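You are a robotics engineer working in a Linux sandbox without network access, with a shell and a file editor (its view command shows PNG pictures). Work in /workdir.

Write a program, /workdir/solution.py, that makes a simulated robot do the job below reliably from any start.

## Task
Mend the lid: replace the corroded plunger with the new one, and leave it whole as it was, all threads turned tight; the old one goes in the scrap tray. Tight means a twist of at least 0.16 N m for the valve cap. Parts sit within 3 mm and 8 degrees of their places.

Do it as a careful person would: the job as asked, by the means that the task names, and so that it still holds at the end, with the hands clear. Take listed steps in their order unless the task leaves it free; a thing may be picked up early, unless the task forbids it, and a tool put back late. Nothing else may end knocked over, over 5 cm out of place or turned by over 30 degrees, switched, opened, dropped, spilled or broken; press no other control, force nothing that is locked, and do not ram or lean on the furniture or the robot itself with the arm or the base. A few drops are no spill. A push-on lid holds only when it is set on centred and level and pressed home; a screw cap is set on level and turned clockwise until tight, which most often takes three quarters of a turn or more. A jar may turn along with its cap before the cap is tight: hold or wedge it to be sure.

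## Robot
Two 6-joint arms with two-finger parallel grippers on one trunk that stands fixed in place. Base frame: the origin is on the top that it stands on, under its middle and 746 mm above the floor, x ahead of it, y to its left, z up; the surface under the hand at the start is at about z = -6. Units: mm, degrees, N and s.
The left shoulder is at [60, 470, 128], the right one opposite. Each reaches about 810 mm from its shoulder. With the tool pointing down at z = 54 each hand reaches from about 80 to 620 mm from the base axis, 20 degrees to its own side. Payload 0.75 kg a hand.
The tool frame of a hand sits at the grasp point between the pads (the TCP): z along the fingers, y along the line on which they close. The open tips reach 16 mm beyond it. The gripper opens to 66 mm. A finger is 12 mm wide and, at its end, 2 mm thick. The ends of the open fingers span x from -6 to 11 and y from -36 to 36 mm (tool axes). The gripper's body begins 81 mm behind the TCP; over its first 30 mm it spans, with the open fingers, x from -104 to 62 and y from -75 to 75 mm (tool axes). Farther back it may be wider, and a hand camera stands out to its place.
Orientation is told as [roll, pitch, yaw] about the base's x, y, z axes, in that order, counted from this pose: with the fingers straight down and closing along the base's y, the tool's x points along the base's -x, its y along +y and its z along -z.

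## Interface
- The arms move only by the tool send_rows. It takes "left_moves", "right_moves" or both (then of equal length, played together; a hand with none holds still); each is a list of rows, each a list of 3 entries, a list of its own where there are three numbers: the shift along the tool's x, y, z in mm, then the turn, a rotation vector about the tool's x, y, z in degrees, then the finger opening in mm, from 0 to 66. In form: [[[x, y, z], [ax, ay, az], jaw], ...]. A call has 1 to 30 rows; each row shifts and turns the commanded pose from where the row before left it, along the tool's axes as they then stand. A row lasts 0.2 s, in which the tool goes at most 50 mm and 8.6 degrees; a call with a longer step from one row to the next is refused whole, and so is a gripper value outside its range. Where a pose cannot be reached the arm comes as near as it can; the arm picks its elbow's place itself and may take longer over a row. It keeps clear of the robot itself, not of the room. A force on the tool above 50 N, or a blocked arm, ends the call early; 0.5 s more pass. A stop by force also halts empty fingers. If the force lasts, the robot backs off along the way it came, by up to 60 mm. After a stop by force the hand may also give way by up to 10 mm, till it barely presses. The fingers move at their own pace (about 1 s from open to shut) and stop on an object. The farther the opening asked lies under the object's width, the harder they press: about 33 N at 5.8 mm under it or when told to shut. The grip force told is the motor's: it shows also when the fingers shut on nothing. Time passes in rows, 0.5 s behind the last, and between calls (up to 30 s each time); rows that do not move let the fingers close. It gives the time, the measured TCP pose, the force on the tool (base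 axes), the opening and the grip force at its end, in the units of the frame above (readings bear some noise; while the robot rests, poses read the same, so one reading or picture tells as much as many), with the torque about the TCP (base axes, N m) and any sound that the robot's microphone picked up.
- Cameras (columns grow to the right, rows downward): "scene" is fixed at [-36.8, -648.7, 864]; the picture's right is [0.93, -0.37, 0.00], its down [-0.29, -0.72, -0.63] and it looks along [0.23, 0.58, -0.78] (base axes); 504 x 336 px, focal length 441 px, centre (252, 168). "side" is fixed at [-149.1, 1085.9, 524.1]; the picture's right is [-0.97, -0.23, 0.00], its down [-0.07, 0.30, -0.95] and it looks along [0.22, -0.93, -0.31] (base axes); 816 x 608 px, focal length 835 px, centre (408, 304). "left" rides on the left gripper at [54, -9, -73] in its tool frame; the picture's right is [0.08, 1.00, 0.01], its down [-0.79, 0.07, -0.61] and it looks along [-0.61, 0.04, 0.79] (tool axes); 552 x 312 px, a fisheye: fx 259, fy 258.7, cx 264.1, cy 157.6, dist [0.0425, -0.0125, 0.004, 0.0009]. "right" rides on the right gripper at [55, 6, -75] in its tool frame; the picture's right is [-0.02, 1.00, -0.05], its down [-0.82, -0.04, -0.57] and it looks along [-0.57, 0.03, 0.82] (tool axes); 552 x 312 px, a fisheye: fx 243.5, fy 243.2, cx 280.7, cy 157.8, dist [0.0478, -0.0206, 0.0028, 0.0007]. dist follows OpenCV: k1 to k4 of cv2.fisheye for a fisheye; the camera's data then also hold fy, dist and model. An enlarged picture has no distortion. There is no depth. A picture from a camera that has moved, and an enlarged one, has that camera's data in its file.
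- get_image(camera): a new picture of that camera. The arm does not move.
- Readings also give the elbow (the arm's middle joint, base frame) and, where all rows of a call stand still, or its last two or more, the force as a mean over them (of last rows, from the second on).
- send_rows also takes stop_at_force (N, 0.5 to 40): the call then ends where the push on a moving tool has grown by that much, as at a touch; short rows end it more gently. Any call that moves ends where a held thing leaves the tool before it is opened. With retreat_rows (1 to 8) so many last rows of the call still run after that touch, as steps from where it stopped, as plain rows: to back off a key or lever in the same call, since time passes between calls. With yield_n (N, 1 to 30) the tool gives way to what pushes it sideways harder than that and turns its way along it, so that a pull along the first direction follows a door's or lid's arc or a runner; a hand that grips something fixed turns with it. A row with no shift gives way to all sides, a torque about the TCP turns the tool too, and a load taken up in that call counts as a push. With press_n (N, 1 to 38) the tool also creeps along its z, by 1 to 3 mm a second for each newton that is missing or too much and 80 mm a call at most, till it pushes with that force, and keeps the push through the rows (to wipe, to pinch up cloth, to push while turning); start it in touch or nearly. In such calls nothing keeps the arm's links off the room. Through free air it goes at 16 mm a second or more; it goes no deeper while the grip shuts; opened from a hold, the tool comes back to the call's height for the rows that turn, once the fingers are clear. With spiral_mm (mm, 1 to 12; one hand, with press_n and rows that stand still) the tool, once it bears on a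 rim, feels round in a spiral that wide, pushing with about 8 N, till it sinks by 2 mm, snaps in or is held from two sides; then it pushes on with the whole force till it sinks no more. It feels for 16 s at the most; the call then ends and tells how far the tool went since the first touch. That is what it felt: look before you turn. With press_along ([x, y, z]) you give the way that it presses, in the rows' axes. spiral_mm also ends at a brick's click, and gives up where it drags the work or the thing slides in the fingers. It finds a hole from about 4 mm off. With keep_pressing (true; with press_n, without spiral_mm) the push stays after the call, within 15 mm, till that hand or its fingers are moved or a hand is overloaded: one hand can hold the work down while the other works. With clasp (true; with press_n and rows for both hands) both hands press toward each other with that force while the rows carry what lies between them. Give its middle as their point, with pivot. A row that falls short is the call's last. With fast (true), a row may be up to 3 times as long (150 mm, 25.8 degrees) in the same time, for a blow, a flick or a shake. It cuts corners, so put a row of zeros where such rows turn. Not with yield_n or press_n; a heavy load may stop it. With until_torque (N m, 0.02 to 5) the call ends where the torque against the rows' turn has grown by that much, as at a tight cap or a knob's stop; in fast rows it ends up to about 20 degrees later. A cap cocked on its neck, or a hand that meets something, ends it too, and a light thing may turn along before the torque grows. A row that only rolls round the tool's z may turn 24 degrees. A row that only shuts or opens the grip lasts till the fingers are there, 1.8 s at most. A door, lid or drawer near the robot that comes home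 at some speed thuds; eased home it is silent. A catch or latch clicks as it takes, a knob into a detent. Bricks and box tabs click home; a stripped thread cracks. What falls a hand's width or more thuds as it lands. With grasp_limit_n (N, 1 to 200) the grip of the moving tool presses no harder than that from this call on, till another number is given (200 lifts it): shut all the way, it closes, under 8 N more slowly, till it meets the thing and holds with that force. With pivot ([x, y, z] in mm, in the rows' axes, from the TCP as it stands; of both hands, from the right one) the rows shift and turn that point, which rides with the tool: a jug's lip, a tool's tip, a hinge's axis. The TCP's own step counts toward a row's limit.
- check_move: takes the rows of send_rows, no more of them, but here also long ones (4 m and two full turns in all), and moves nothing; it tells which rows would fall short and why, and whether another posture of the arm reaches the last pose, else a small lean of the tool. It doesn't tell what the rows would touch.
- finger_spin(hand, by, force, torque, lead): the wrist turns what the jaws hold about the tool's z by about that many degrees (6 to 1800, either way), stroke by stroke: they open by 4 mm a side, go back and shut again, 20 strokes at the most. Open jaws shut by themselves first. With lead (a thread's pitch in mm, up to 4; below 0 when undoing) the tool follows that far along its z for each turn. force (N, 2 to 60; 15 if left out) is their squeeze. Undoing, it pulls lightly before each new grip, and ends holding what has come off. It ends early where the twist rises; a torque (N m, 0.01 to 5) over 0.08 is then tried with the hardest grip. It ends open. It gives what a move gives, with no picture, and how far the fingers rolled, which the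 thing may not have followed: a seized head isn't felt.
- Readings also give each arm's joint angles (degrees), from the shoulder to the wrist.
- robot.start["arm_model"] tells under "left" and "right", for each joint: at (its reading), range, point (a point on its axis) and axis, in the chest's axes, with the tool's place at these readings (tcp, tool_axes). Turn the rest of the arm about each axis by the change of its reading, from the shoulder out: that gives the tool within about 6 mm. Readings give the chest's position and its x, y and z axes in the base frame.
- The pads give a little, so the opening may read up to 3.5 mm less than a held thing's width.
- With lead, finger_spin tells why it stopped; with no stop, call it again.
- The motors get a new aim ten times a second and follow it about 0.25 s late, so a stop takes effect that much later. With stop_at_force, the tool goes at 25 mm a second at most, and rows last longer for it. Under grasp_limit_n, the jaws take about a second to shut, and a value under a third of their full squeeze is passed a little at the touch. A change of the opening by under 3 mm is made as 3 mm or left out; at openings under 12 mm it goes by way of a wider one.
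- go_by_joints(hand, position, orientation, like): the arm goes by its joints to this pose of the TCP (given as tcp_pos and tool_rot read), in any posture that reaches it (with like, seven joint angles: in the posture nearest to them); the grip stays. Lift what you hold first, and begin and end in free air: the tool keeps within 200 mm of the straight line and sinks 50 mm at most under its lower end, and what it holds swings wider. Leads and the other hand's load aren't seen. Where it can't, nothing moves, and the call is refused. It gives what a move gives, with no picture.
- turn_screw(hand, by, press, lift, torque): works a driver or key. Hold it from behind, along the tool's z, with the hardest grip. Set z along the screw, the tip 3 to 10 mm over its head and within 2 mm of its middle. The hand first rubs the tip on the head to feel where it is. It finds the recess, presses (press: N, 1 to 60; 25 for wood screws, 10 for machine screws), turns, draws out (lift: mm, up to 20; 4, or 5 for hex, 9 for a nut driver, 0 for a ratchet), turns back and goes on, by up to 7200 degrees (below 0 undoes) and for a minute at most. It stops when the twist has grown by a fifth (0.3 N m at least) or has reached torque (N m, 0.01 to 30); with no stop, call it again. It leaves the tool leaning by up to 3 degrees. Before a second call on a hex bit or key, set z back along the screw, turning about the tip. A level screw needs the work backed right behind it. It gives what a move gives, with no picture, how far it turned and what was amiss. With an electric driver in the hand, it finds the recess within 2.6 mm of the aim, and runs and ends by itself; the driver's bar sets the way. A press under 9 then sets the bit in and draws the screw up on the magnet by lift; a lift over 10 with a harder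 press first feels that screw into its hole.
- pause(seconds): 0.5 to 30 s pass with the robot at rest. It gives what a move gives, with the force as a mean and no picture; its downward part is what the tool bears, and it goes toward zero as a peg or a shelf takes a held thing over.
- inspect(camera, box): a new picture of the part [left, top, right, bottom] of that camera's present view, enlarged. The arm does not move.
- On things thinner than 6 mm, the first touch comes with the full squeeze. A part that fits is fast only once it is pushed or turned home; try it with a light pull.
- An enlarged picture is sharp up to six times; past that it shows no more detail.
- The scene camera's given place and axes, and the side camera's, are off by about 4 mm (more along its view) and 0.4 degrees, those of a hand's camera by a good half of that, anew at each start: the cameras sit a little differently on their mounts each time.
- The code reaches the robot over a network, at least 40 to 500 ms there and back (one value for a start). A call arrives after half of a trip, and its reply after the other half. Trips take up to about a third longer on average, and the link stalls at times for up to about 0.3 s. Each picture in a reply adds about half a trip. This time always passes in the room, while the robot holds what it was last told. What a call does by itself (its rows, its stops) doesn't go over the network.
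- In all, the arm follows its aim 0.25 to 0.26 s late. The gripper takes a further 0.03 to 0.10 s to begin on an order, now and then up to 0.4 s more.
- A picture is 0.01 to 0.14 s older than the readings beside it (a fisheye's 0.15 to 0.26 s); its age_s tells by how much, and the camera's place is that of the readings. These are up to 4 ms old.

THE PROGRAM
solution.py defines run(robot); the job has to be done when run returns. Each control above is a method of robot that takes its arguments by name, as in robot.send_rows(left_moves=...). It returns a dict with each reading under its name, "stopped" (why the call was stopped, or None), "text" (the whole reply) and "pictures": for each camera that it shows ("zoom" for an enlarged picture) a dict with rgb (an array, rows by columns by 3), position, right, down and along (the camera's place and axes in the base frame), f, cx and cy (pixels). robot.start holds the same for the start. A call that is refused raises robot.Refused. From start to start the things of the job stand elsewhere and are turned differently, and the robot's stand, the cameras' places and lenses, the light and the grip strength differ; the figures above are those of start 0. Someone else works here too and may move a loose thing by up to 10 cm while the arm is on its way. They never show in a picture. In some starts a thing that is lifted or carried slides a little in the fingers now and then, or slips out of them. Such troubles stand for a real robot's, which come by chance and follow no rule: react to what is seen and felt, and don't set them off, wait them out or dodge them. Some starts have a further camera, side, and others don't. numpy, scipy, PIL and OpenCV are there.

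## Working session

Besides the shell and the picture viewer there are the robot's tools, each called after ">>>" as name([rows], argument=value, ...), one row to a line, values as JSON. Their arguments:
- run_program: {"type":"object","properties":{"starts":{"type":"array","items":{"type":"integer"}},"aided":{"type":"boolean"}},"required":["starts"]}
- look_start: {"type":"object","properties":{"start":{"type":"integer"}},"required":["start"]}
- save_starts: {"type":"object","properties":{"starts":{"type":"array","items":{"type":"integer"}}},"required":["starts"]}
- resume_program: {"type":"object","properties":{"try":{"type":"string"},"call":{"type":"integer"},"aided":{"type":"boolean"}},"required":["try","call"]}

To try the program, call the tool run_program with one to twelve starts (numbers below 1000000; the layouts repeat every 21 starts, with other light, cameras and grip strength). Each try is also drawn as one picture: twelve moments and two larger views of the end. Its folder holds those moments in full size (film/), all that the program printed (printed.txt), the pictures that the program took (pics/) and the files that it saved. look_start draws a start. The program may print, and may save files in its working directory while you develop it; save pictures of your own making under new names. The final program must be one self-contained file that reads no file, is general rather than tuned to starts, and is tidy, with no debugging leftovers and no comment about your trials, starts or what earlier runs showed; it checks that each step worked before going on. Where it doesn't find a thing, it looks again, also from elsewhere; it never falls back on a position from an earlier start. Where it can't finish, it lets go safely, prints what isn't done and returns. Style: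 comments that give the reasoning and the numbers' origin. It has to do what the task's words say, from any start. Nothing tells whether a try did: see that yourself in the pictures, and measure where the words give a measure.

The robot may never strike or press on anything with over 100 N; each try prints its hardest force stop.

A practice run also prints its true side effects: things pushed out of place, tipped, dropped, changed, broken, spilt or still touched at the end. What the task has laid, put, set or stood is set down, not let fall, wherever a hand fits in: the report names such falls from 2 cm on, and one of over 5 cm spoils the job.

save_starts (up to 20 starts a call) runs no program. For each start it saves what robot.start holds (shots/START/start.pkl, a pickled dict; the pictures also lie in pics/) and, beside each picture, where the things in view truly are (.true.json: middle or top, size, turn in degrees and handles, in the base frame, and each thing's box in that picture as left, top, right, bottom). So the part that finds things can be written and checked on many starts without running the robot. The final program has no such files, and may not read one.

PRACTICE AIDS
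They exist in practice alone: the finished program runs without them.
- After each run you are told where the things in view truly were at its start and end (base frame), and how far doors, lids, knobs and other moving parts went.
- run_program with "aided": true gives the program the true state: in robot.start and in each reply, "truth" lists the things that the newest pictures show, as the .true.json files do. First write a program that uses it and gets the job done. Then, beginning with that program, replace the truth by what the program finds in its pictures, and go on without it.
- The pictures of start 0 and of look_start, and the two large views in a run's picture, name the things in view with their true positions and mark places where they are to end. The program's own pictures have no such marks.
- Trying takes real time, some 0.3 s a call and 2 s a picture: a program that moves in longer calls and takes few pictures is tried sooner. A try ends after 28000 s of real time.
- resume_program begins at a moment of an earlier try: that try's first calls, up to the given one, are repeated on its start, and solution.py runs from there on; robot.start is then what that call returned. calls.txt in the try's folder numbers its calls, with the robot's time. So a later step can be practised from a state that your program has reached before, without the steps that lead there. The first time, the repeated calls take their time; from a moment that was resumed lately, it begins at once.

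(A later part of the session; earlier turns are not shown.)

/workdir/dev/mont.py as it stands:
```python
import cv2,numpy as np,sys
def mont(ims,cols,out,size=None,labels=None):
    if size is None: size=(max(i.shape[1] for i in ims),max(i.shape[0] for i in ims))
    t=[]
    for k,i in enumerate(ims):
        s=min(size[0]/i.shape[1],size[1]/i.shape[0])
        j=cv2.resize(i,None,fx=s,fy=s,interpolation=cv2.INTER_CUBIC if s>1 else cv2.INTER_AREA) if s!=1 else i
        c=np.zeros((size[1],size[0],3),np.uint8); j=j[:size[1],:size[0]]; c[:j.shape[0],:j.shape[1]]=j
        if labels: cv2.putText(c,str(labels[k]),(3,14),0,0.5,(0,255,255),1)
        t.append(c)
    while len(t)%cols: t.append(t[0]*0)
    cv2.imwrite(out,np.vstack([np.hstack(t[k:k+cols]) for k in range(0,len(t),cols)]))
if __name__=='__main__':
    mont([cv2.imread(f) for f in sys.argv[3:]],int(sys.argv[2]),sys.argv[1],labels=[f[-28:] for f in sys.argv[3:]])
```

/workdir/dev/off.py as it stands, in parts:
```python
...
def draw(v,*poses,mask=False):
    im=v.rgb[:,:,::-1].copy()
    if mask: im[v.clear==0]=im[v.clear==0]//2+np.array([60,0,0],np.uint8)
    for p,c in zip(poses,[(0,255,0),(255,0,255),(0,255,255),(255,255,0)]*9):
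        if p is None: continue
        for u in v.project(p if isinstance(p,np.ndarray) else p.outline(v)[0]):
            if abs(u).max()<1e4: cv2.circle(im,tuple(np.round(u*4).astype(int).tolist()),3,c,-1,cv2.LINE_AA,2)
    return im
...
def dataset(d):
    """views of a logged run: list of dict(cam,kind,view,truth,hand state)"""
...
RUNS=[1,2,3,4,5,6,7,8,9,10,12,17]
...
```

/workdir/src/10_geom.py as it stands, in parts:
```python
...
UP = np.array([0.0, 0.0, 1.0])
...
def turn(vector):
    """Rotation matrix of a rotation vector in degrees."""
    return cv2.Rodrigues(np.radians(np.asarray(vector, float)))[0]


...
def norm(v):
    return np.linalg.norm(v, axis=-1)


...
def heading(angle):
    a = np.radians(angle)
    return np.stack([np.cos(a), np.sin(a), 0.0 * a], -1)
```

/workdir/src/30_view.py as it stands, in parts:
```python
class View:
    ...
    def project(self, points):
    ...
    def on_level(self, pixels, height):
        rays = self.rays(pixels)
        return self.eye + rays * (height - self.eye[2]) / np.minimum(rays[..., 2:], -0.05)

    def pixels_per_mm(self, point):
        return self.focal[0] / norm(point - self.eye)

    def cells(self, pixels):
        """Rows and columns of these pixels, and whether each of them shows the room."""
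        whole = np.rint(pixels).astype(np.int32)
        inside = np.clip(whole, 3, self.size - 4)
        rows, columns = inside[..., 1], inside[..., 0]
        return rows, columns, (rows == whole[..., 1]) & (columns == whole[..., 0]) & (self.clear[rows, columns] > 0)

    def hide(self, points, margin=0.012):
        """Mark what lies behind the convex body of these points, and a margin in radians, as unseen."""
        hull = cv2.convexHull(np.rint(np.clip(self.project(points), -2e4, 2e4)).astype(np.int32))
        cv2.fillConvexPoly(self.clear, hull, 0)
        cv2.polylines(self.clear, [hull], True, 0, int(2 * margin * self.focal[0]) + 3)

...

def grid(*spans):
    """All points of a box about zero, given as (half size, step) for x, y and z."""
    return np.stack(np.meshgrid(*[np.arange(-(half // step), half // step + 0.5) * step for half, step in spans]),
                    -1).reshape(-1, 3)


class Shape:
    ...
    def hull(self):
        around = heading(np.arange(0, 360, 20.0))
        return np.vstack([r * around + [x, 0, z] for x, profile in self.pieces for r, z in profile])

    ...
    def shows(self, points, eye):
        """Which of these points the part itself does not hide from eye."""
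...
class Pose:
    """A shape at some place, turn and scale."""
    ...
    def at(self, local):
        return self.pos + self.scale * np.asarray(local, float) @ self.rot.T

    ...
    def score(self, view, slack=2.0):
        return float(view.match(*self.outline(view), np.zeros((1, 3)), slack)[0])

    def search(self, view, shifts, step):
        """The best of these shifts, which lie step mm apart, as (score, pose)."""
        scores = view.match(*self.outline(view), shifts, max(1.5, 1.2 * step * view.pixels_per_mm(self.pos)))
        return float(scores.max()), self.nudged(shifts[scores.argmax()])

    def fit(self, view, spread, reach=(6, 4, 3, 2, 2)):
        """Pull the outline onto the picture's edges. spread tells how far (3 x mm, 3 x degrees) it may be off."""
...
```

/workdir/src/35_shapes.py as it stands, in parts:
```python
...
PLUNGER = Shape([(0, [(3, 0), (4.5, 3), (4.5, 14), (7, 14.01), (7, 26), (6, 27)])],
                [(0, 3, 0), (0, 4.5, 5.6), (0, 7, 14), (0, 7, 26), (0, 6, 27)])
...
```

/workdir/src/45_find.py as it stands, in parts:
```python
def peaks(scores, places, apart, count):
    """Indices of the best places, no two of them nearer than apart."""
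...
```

View /workdir/dev/a.png

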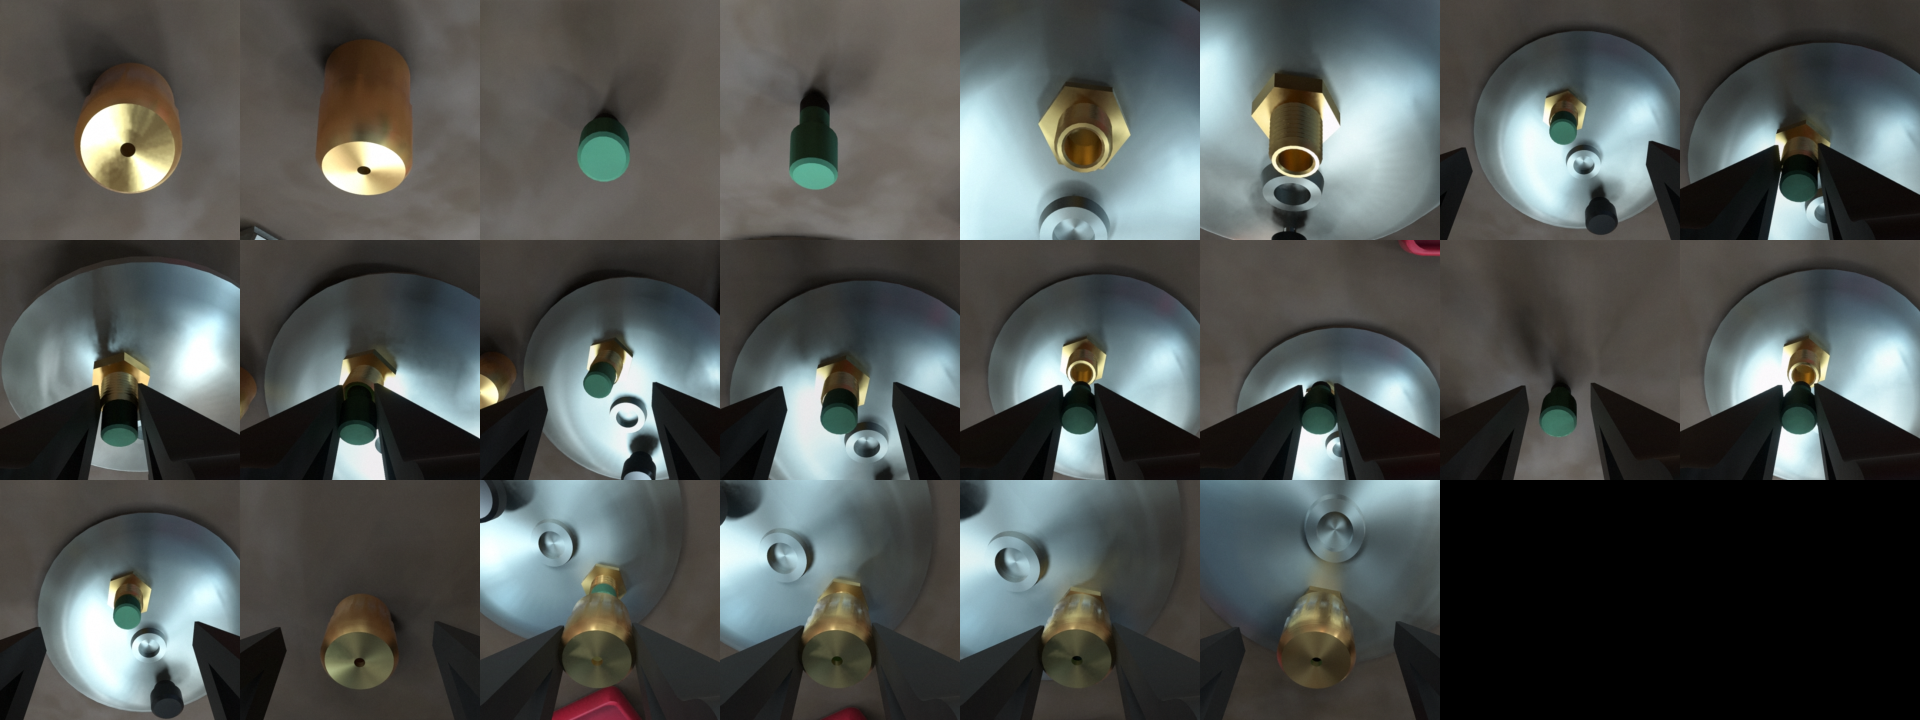

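```bash
cd /workdir && python - <<'E'
s=open('src/30_view.py').read()
s=s.replace('''    def hide(self, points''','''    def tones(self, points):
        """The tone that the picture has at these points, and whether it shows them."""
        rows, columns, seen = self.cells(self.project(points))
        return self.tone[rows, columns], seen

    def hide(self, points''')
s=s.replace('''    return np.stack(np.meshgrid(*[np.arange(-(half // step), half // step + 0.5) * step for half, step in spans]),
                    -1).reshape(-1, 3)
''','''    return lattice(*spans).reshape(-1, 3)
''').replace('''def grid(*spans):
    """All points of a box about zero, given as (half size, step) for x, y and z."""
''','''def lattice(*spans):
    """The points of a box about zero, given as (half size, step) for x, y and z."""
    ticks = [np.arange(-(half // step), half // step + 0.5) * step for half, step in spans]
    return np.stack(np.meshgrid(*ticks, indexing="ij"), -1).squeeze()


def grid(*spans):
''')
open('src/30_view.py','w').write(s)
E
cat >> src/35_shapes.py <<'E'
class Part:
    """A loose part. tint weighs the three tones so that the part stands out; pose is where it was last seen."""

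    def __init__(self, name, shape, tint):
        self.name, self.shape, self.tint = name, shape, np.array(tint, np.float32)
        self.radius, self.height = shape.pieces[0][1].max(0)
        self.pose = None


BRASS, VERDIGRIS, RED = (0.5, 0.5, -1.0), (-1.0, 1.0, 0.0), (1.0, -1.0, 0.0)


E
cat >> src/45_find.py <<'E'
def blobs(view, part, middle, half):
    """Points within half (x, y) of middle where a patch of the part's size and tint stands out."""
    points = middle + lattice((half[0], 2), (half[1], 2), (0, 1))
    tones, seen = view.tones(points)
    if seen.sum() < 100:
        return []
    tint = tones @ part.tint
    tint = np.clip(128 + 100 * np.where(seen, tint - np.median(tint[seen]), 0), 0, 255).astype(np.uint8)
    excess = np.clip((tint.astype(np.float32) - cv2.medianBlur(tint, 4 * int(part.radius) + 1)) / 100, 0, 0.4)
    small, large = (cv2.GaussianBlur(excess, (0, 0), k * part.radius) for k in (0.35, 1.2))
    scores, points = (seen * (small - 1.3 * large - 0.02)).ravel(), points.reshape(-1, 3)
    return points[peaks(scores, points, 25, 4)]


def tinted(view, pose, tint):
    """How well the pose's silhouette, and not its surroundings, has the tint: up to 1."""
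    pixels = view.project(pose.at(pose.shape.hull()))
    middle, ways = (pixels.min(0) + pixels.max(0)) / 2, heading(np.arange(0, 360, 10.0))[:, :2]
    with np.errstate(divide="ignore"):
        edge = (((pixels - middle) @ ways.T).max(0) / np.maximum(ways @ ways.T, 0.0)).min(1)[:, None] * ways
    rows, columns, seen = view.cells(middle + np.array([0.3, 0.5, 0.65, 0.8, 1.3, 1.5, 1.9, 2.2])[:, None, None] * edge)
    if seen[:4].mean() < 0.7 or not seen[6:].any():
        return 0.0
    tones = view.tone[rows, columns] @ tint
    share = np.clip((tones - np.median(tones[6:][seen[6:]])) / 0.1 - 0.4, 0, 1) * seen
    glare = view.rgb[rows, columns].max(-1) > 240        # a highlight has no colour: it counts half
    return float(np.maximum(share, 0.5 * glare)[:4].mean() - np.maximum(share, 0.5 * glare)[4:6].mean())


def sight(view, part, scale, middle, half):
    """The part on the level of middle, on its foot, head or side, as (score, pose); pose is None if nothing shows."""
    centre = UP * part.height / 2 * scale
    ways = [(np.eye(3), centre[2]), (turn([180, 0, 0]), centre[2])]
    ways += [(turn(yaw * UP) @ turn([0, 90, 0]), part.radius * scale) for yaw in range(0, 360, 15)]
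    step, best = part.radius / 6, [(0.0, None)]
    for point in blobs(view, part, middle + centre, half):
        poses = [Pose(part.shape, view.on_level(view.project(point), middle[2] + up) - rot @ centre, rot, scale)
                 for rot, up in ways]
        found = [pose.search(view, grid((7 * step, step), (7 * step, step), (0, 1)), step) for pose in poses]
        fine = max(1.0, 0.4 * view.pixels_per_mm(point))
        for _, pose in found[:2] + sorted(found[2:], key=lambda pair: -pair[0])[:3]:
            pose = pose.fit(view, [3, 3, 0.5, 0, 0, 10], fine * np.array([3, 2, 1.5]))
            best.append((pose.score(view, 1.6 * fine), tinted(view, pose, part.tint), pose))
    return best[1:]


E
cat > /tmp/v.py <<'E'
exec(open('dev/off.py').read())
P=Part('new',PLUNGER,BRASS); t0=time.time()
for k in RUNS:
    H,D=dataset(f'runs/019_start{k}'); out=[]
    for j,d in enumerate(D):
        v=d['v']; t=d['T']['new plunger']; c=np.array(t['centre']); s=d['T']['aluminium cooker lid']['size'][0]/150
        if j in (11,): continue
        R=sight(v,P,s,np.array([160,0,-6.]),(215,420))
        u=v.project(c); vis=not((c-v.eye)@v.axes[:,2]<0 or not v.cells(u)[2] or (u<15).any() or (u>v.size-15).any())
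        up=np.cos(np.radians(t['tilt'])); f=lambda L:'%.2f*%.2f'%max(L,key=lambda r:r[0]*r[1])[:2] if L else '-'
        near=[r for r in R if norm(r[2].at([0,0,13.5])-c)<45]
        T=[r for r in near if abs(r[2].rot[2,2]-up)<.3]; W=[r for r in near if abs(r[2].rot[2,2]-up)>.3]; F=[r for r in R if r not in near and r[0]*r[1]>.15]
        if vis or near or F: out.append(f"{j}{d['cam'][0]}:{f(T)}/{f(W)}"+(f" F{f(F)}" if F else ''))
    print(k,' | '.join(out))
print(time.time()-t0)
E
python /tmp/v.py
```

```text
1 0s:-/- F0.50*0.48 | 1s:0.72*0.71/0.40*0.76 F0.30*0.59 | 2s:-/- | 3s:-/- F0.31*0.62 | 4s:0.74*0.69/0.41*0.76 F0.42*0.59 | 5s:0.73*0.72/0.43*0.78 F0.39*0.68 | 6s:-/- F0.28*0.62 | 7l:-/- F0.59*0.69 | 8l:-/- F0.53*0.89 | 9l:0.61*0.96/0.48*0.96 | 12r:0.71*0.76/0.38*0.75 F0.47*0.43 | 13r:0.71*1.00/0.46*0.90 | 14r:0.65*1.00/0.40*1.00 F0.23*0.73 | 15r:0.38*0.00/0.45*0.00 | 16r:0.70*0.88/0.47*0.78 F0.25*0.64 | 18r:-/- F0.35*0.55 | 19r:-/- F0.29*0.51
2 0s:0.69*0.62/0.51*0.67 F0.51*0.59 | 2s:-/- F0.42*0.44 | 3s:0.68*0.81/0.45*0.85 | 5s:0.67*0.82/0.47*0.85 F0.45*0.78 | 6s:0.67*0.83/0.47*0.87 | 7l:0.52*0.88/0.51*0.90 F0.54*0.67 | 8l:0.51*0.99/0.41*0.91 F0.62*0.74 | 9l:0.54*0.78/0.40*0.74 | 10l:0.80*1.00/0.49*0.99 | 13l:-/- F0.34*0.57 | 15r:0.55*0.84/0.40*0.82 F0.36*0.93 | 16r:0.58*0.91/0.45*0.83 F0.28*0.98 | 17r:0.46*0.00/0.20*0.00 | 18r:0.42*0.98/0.38*1.00 | 19r:0.43*0.98/0.37*0.97 F0.33*0.62
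3 0s:-/- F0.35*0.53 | 1s:-/- F0.31*0.68 | 2s:0.57*0.90/0.41*0.90 F0.23*0.69 | 3s:0.51*0.90/0.44*0.89 F0.29*0.73 | 4s:-/- F0.28*0.71 | 5s:-/- F0.26*0.80 | 6s:0.58*0.91/0.43*0.85 F0.41*0.76 | 7l:-/- F0.47*0.50 | 8l:-/- | 9l:0.42*0.85/0.30*0.85 | 10l:0.91*0.89/0.48*0.90 F0.35*0.53 | 12l:-/- F0.32*0.69 | 13l:-/- F0.34*0.53 | 14l:-/- F0.29*0.56 | 15r:-/- F0.44*0.51 | 16r:-/- F0.42*0.55 | 18r:0.51*0.98/0.47*0.90 F0.33*0.50 | 19r:0.48*0.98/0.41*0.94 F0.27*0.67
4 0s:-/- F0.46*0.59 | 1s:-/- F0.40*0.50 | 2s:-/- F0.40*0.51 | 3s:0.68*0.85/0.51*0.85 | 4s:-/- F0.45*0.77 | 5s:-/- F0.34*0.45 | 6s:0.67*0.84/0.51*0.86 F0.29*0.52 | 7l:-/- F0.55*0.43 | 8l:-/- | 9l:0.48*1.00/0.36*1.00 | 10l:0.79*1.00/0.42*0.91 | 14l:-/- F0.29*0.58 | 15r:-/- F0.56*0.84 | 16r:-/- F0.52*0.95 | 18r:0.06*0.00/0.34*0.76 F0.36*0.52
5 0s:-/- F0.47*0.35 | 1s:-/- F0.32*0.56 | 2s:0.60*0.97/0.40*0.96 F0.31*0.76 | 3s:0.58*0.97/0.45*0.96 | 4s:-/- F0.27*0.57 | 5s:-/- F0.44*0.47 | 6s:0.57*0.97/0.44*0.98 F0.31*0.55 | 7l:-/- | 8l:-/- F0.44*0.45 | 9l:0.67*0.99/0.37*0.99 | 10l:0.78*0.94/0.46*0.91 | 15r:-/- F0.50*0.45 | 16r:0.61*0.93/0.49*0.87 F0.35*0.50
6 0s:0.55*0.84/0.42*0.79 F0.52*0.48 | 1s:-/- F0.26*0.64 | 2s:0.62*0.91/0.44*0.85 F0.29*0.56 | 3s:0.57*0.89/0.43*0.85 F0.35*0.46 | 4s:-/- F0.28*0.63 | 5s:-/- F0.28*0.62 | 6s:0.65*0.91/0.53*0.87 F0.29*0.56 | 7l:0.66*0.57/0.39*0.73 F0.53*0.40 | 8l:0.54*0.68/0.33*0.77 F0.35*0.59 | 9l:0.41*0.99/0.30*0.56 | 10l:0.61*0.96/0.36*0.81 F0.34*0.59 | 13l:-/- F0.31*0.64 | 15r:-/- F0.52*0.83 | 16r:-/- F0.64*0.88
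7 0s:-/- F0.44*0.41 | 2s:-/- F0.29*0.69 | 3s:0.57*0.93/0.37*0.93 F0.47*0.41 | 4s:-/- F0.39*0.56 | 5s:0.59*0.93/0.38*0.94 F0.41*0.39 | 6s:0.59*0.94/0.41*0.92 F0.39*0.66 | 7l:-/- F0.35*0.66 | 8l:0.57*0.98/- F0.46*0.96 | 9l:-/- F0.32*0.71 | 10l:0.57*0.44/0.31*0.67 | 13l:-/- F0.34*0.65 | 14l:-/- F0.26*0.67 | 15r:0.59*0.75/0.47*0.73 F0.49*0.63 | 16r:0.60*0.90/0.43*0.86 F0.44*0.76 | 18r:0.57*0.98/0.39*0.90 F0.40*0.53 | 19r:0.60*0.95/0.44*0.95
8 0s:0.67*0.87/0.40*0.83 F0.49*0.58 | 1s:0.68*1.00/0.42*0.89 F0.40*0.55 | 2s:0.64*0.00/0.31*0.85 | 4s:-/- F0.45*0.52 | 5s:-/- F0.31*0.54 | 6s:-/- F0.31*0.49 | 7l:0.43*0.00/0.40*0.77 F0.47*0.38 | 8l:0.57*0.80/0.54*0.63 F0.37*0.52 | 10l:-/- F0.33*0.67 | 12r:-/- F0.62*0.94 | 13r:-/0.39*0.82 F0.57*0.99 | 14r:0.49*0.64/0.36*0.74
9 0s:-/- F0.39*0.55 | 2s:-/- F0.34*0.62 | 3s:0.61*1.00/0.44*1.00 | 4s:-/- F0.30*0.61 | 5s:-/- F0.34*0.62 | 6s:-/- F0.30*0.66 | 8l:-/- F0.28*0.74 | 9l:0.58*0.97/0.22*0.80 | 13l:-/- F0.21*0.74 | 14l:0.58*0.97/0.41*0.92 | 15r:-/- F0.56*0.84 | 16r:-/- F0.48*0.80 | 17r:-/0.40*0.89 F0.53*0.91 | 18r:0.32*1.00/0.21*0.79 | 19r:0.44*0.89/0.26*0.85
10 0s:-/- F0.42*0.45 | 1s:-/- F0.37*0.53 | 2s:0.45*0.93/0.39*0.96 F0.50*0.49 | 3s:-/- F0.30*0.58 | 4s:-/- F0.24*0.76 | 5s:0.51*0.94/0.44*0.95 F0.50*0.39 | 6s:0.49*0.95/0.39*0.94 | 7l:-/- F0.57*0.81 | 8l:-/- F0.33*0.50 | 9l:0.60*0.58/0.39*0.57 | 10l:0.78*0.78/0.36*0.72 | 12l:-/- F0.29*0.53 | 15r:0.42*0.75/0.42*0.79 F0.40*0.50 | 16r:0.44*0.93/0.49*0.94 F0.30*0.63 | 17r:0.54*0.00/0.45*0.69 | 18r:0.55*0.96/0.30*0.91 F0.37*0.54 | 19r:0.57*0.97/0.30*0.94 F0.31*0.54
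12 0s:0.33*0.63/0.28*0.60 F0.58*0.42 | 1s:-/- F0.39*0.43 | 2s:0.49*0.65/0.37*0.65 F0.40*0.47 | 3s:0.52*0.60/0.40*0.61 | 4s:-/- F0.31*0.65 | 5s:-/0.11*0.00 F0.31*0.65 | 6s:0.49*0.59/0.36*0.56 | 7l:-/- F0.53*0.77 | 8l:0.63*0.83/0.44*0.84 F0.39*0.56 | 9l:0.58*0.88/0.43*0.87 | 10l:0.77*0.81/0.40*0.76 | 13l:-/- F0.35*0.60 | 15r:0.34*0.77/0.44*0.70 | 16r:0.44*0.79/0.45*0.88
17 0s:0.54*0.91/0.39*0.90 F0.45*0.53 | 1s:-/- F0.31*0.51 | 2s:0.65*0.96/0.54*0.96 F0.33*0.49 | 3s:0.67*0.96/0.48*0.96 F0.42*0.49 | 4s:-/- F0.28*0.69 | 5s:-/- F0.45*0.40 | 6s:-/- F0.40*0.63 | 7l:0.52*0.88/0.38*0.86 F0.34*0.61 | 8l:0.53*0.82/0.44*0.86 F0.43*0.55 | 9l:0.57*1.00/0.40*1.00 F0.25*0.61 | 10l:0.72*0.63/0.50*0.69 | 12l:-/- F0.20*0.77 | 13l:-/- F0.35*0.66 | 15r:0.63*0.73/0.42*0.74 F0.33*0.49 | 16r:0.63*0.82/0.56*0.84 F0.46*0.42 | 18r:-/- F0.37*0.46 | 19r:-/- F0.29*0.56
111.15774440765381
```

```bash
cd /workdir && sed -i 's/BRASS, VERDIGRIS, RED = (0.5, 0.5, -1.0)/BRASS, VERDIGRIS, RED = (0.0, 1.0, -1.0)/' src/35_shapes.py && cat > /tmp/v.py <<'E'
exec(open('dev/off.py').read())
P=Part('new',PLUNGER,BRASS); t0=time.time(); I=[]
for k in RUNS:
    H,D=dataset(f'runs/019_start{k}'); out=[]
    for j,d in enumerate(D):
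        v=d['v']; t=d['T']['new plunger']; c=np.array(t['centre']); s=d['T']['aluminium cooker lid']['size'][0]/150
        if j not in range(1,7): continue
        R=sight(v,P,s,np.array([160,0,-6.]),(215,420))
        up=np.cos(np.radians(t['tilt'])); f=lambda L:'%.2f*%.2f'%max(L,key=lambda r:r[0]*r[1])[:2] if L else '-'
        near=[r for r in R if norm(r[2].at([0,0,13.5])-c)<25]
        T=[r for r in near if abs(r[2].rot[2,2]-up)<.3]; F=[r for r in R if r not in near and r[0]*r[1]>.2]
        if T or F: out.append(f"{j}:{f(T)}"+(f" F{f(F)}" if F else ''))
        if F:
            r=max(F,key=lambda r:r[0]*r[1]); I.append((r[0]*r[1],cv2.getRectSubPix(draw(v,r[2]),(90,90),tuple(v.project(r[2].at([0,0,13])).tolist())),f'{k}.{j} {f(F)}'))
    print(k,' | '.join(out))
I.sort(key=lambda a:-a[0]); mont([i[1] for i in I[:24]],12,'dev/a.png',size=(160,160),labels=[i[2] for i in I[:24]])
E
python /tmp/v.py
```

```text
1 1:0.72*0.71 F0.32*0.65 | 2:0.71*0.72 | 4:0.74*0.71 F0.42*0.60 | 5:0.73*0.73 F0.40*0.73
2 3:0.68*0.83 | 5:0.67*0.84 F0.45*0.80 | 6:0.67*0.84
3 1:- F0.37*0.60 | 2:0.61*0.92 F0.31*0.69 | 3:0.51*0.93 | 5:- F0.37*0.63 | 6:0.58*0.92
4 2:- F0.40*0.50 | 3:0.68*0.86 | 4:- F0.45*0.79 | 6:0.67*0.86
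5 2:0.60*0.99 F0.30*0.88 | 3:0.58*0.99 | 5:- F0.30*0.71 | 6:0.57*0.99
6 2:0.63*0.95 | 3:0.57*0.91 | 6:0.64*0.93
7 2:- F0.36*0.57 | 3:0.57*0.87 F0.44*0.52 | 4:- F0.39*0.57 | 5:0.58*0.91 | 6:0.60*0.90 F0.39*0.55
8 1:0.67*1.00 F0.40*0.54 | 2:0.64*0.00 | 4:- F0.45*0.51
9 3:0.61*1.00
10 1:- F0.37*0.75 | 2:0.45*0.94 F0.40*0.68 | 4:- F0.35*0.77 | 5:0.51*0.96 F0.33*0.82 | 6:0.49*0.97 F0.31*0.82
12 1:- F0.34*0.65 | 2:0.48*0.88 | 3:0.52*0.84 | 4:- F0.35*0.57 | 5:- F0.51*0.41 | 6:0.50*0.81
17 2:0.65*0.97 F0.53*0.47 | 3:0.67*0.96 | 4:- F0.50*0.46 | 6:- F0.40*0.61
```

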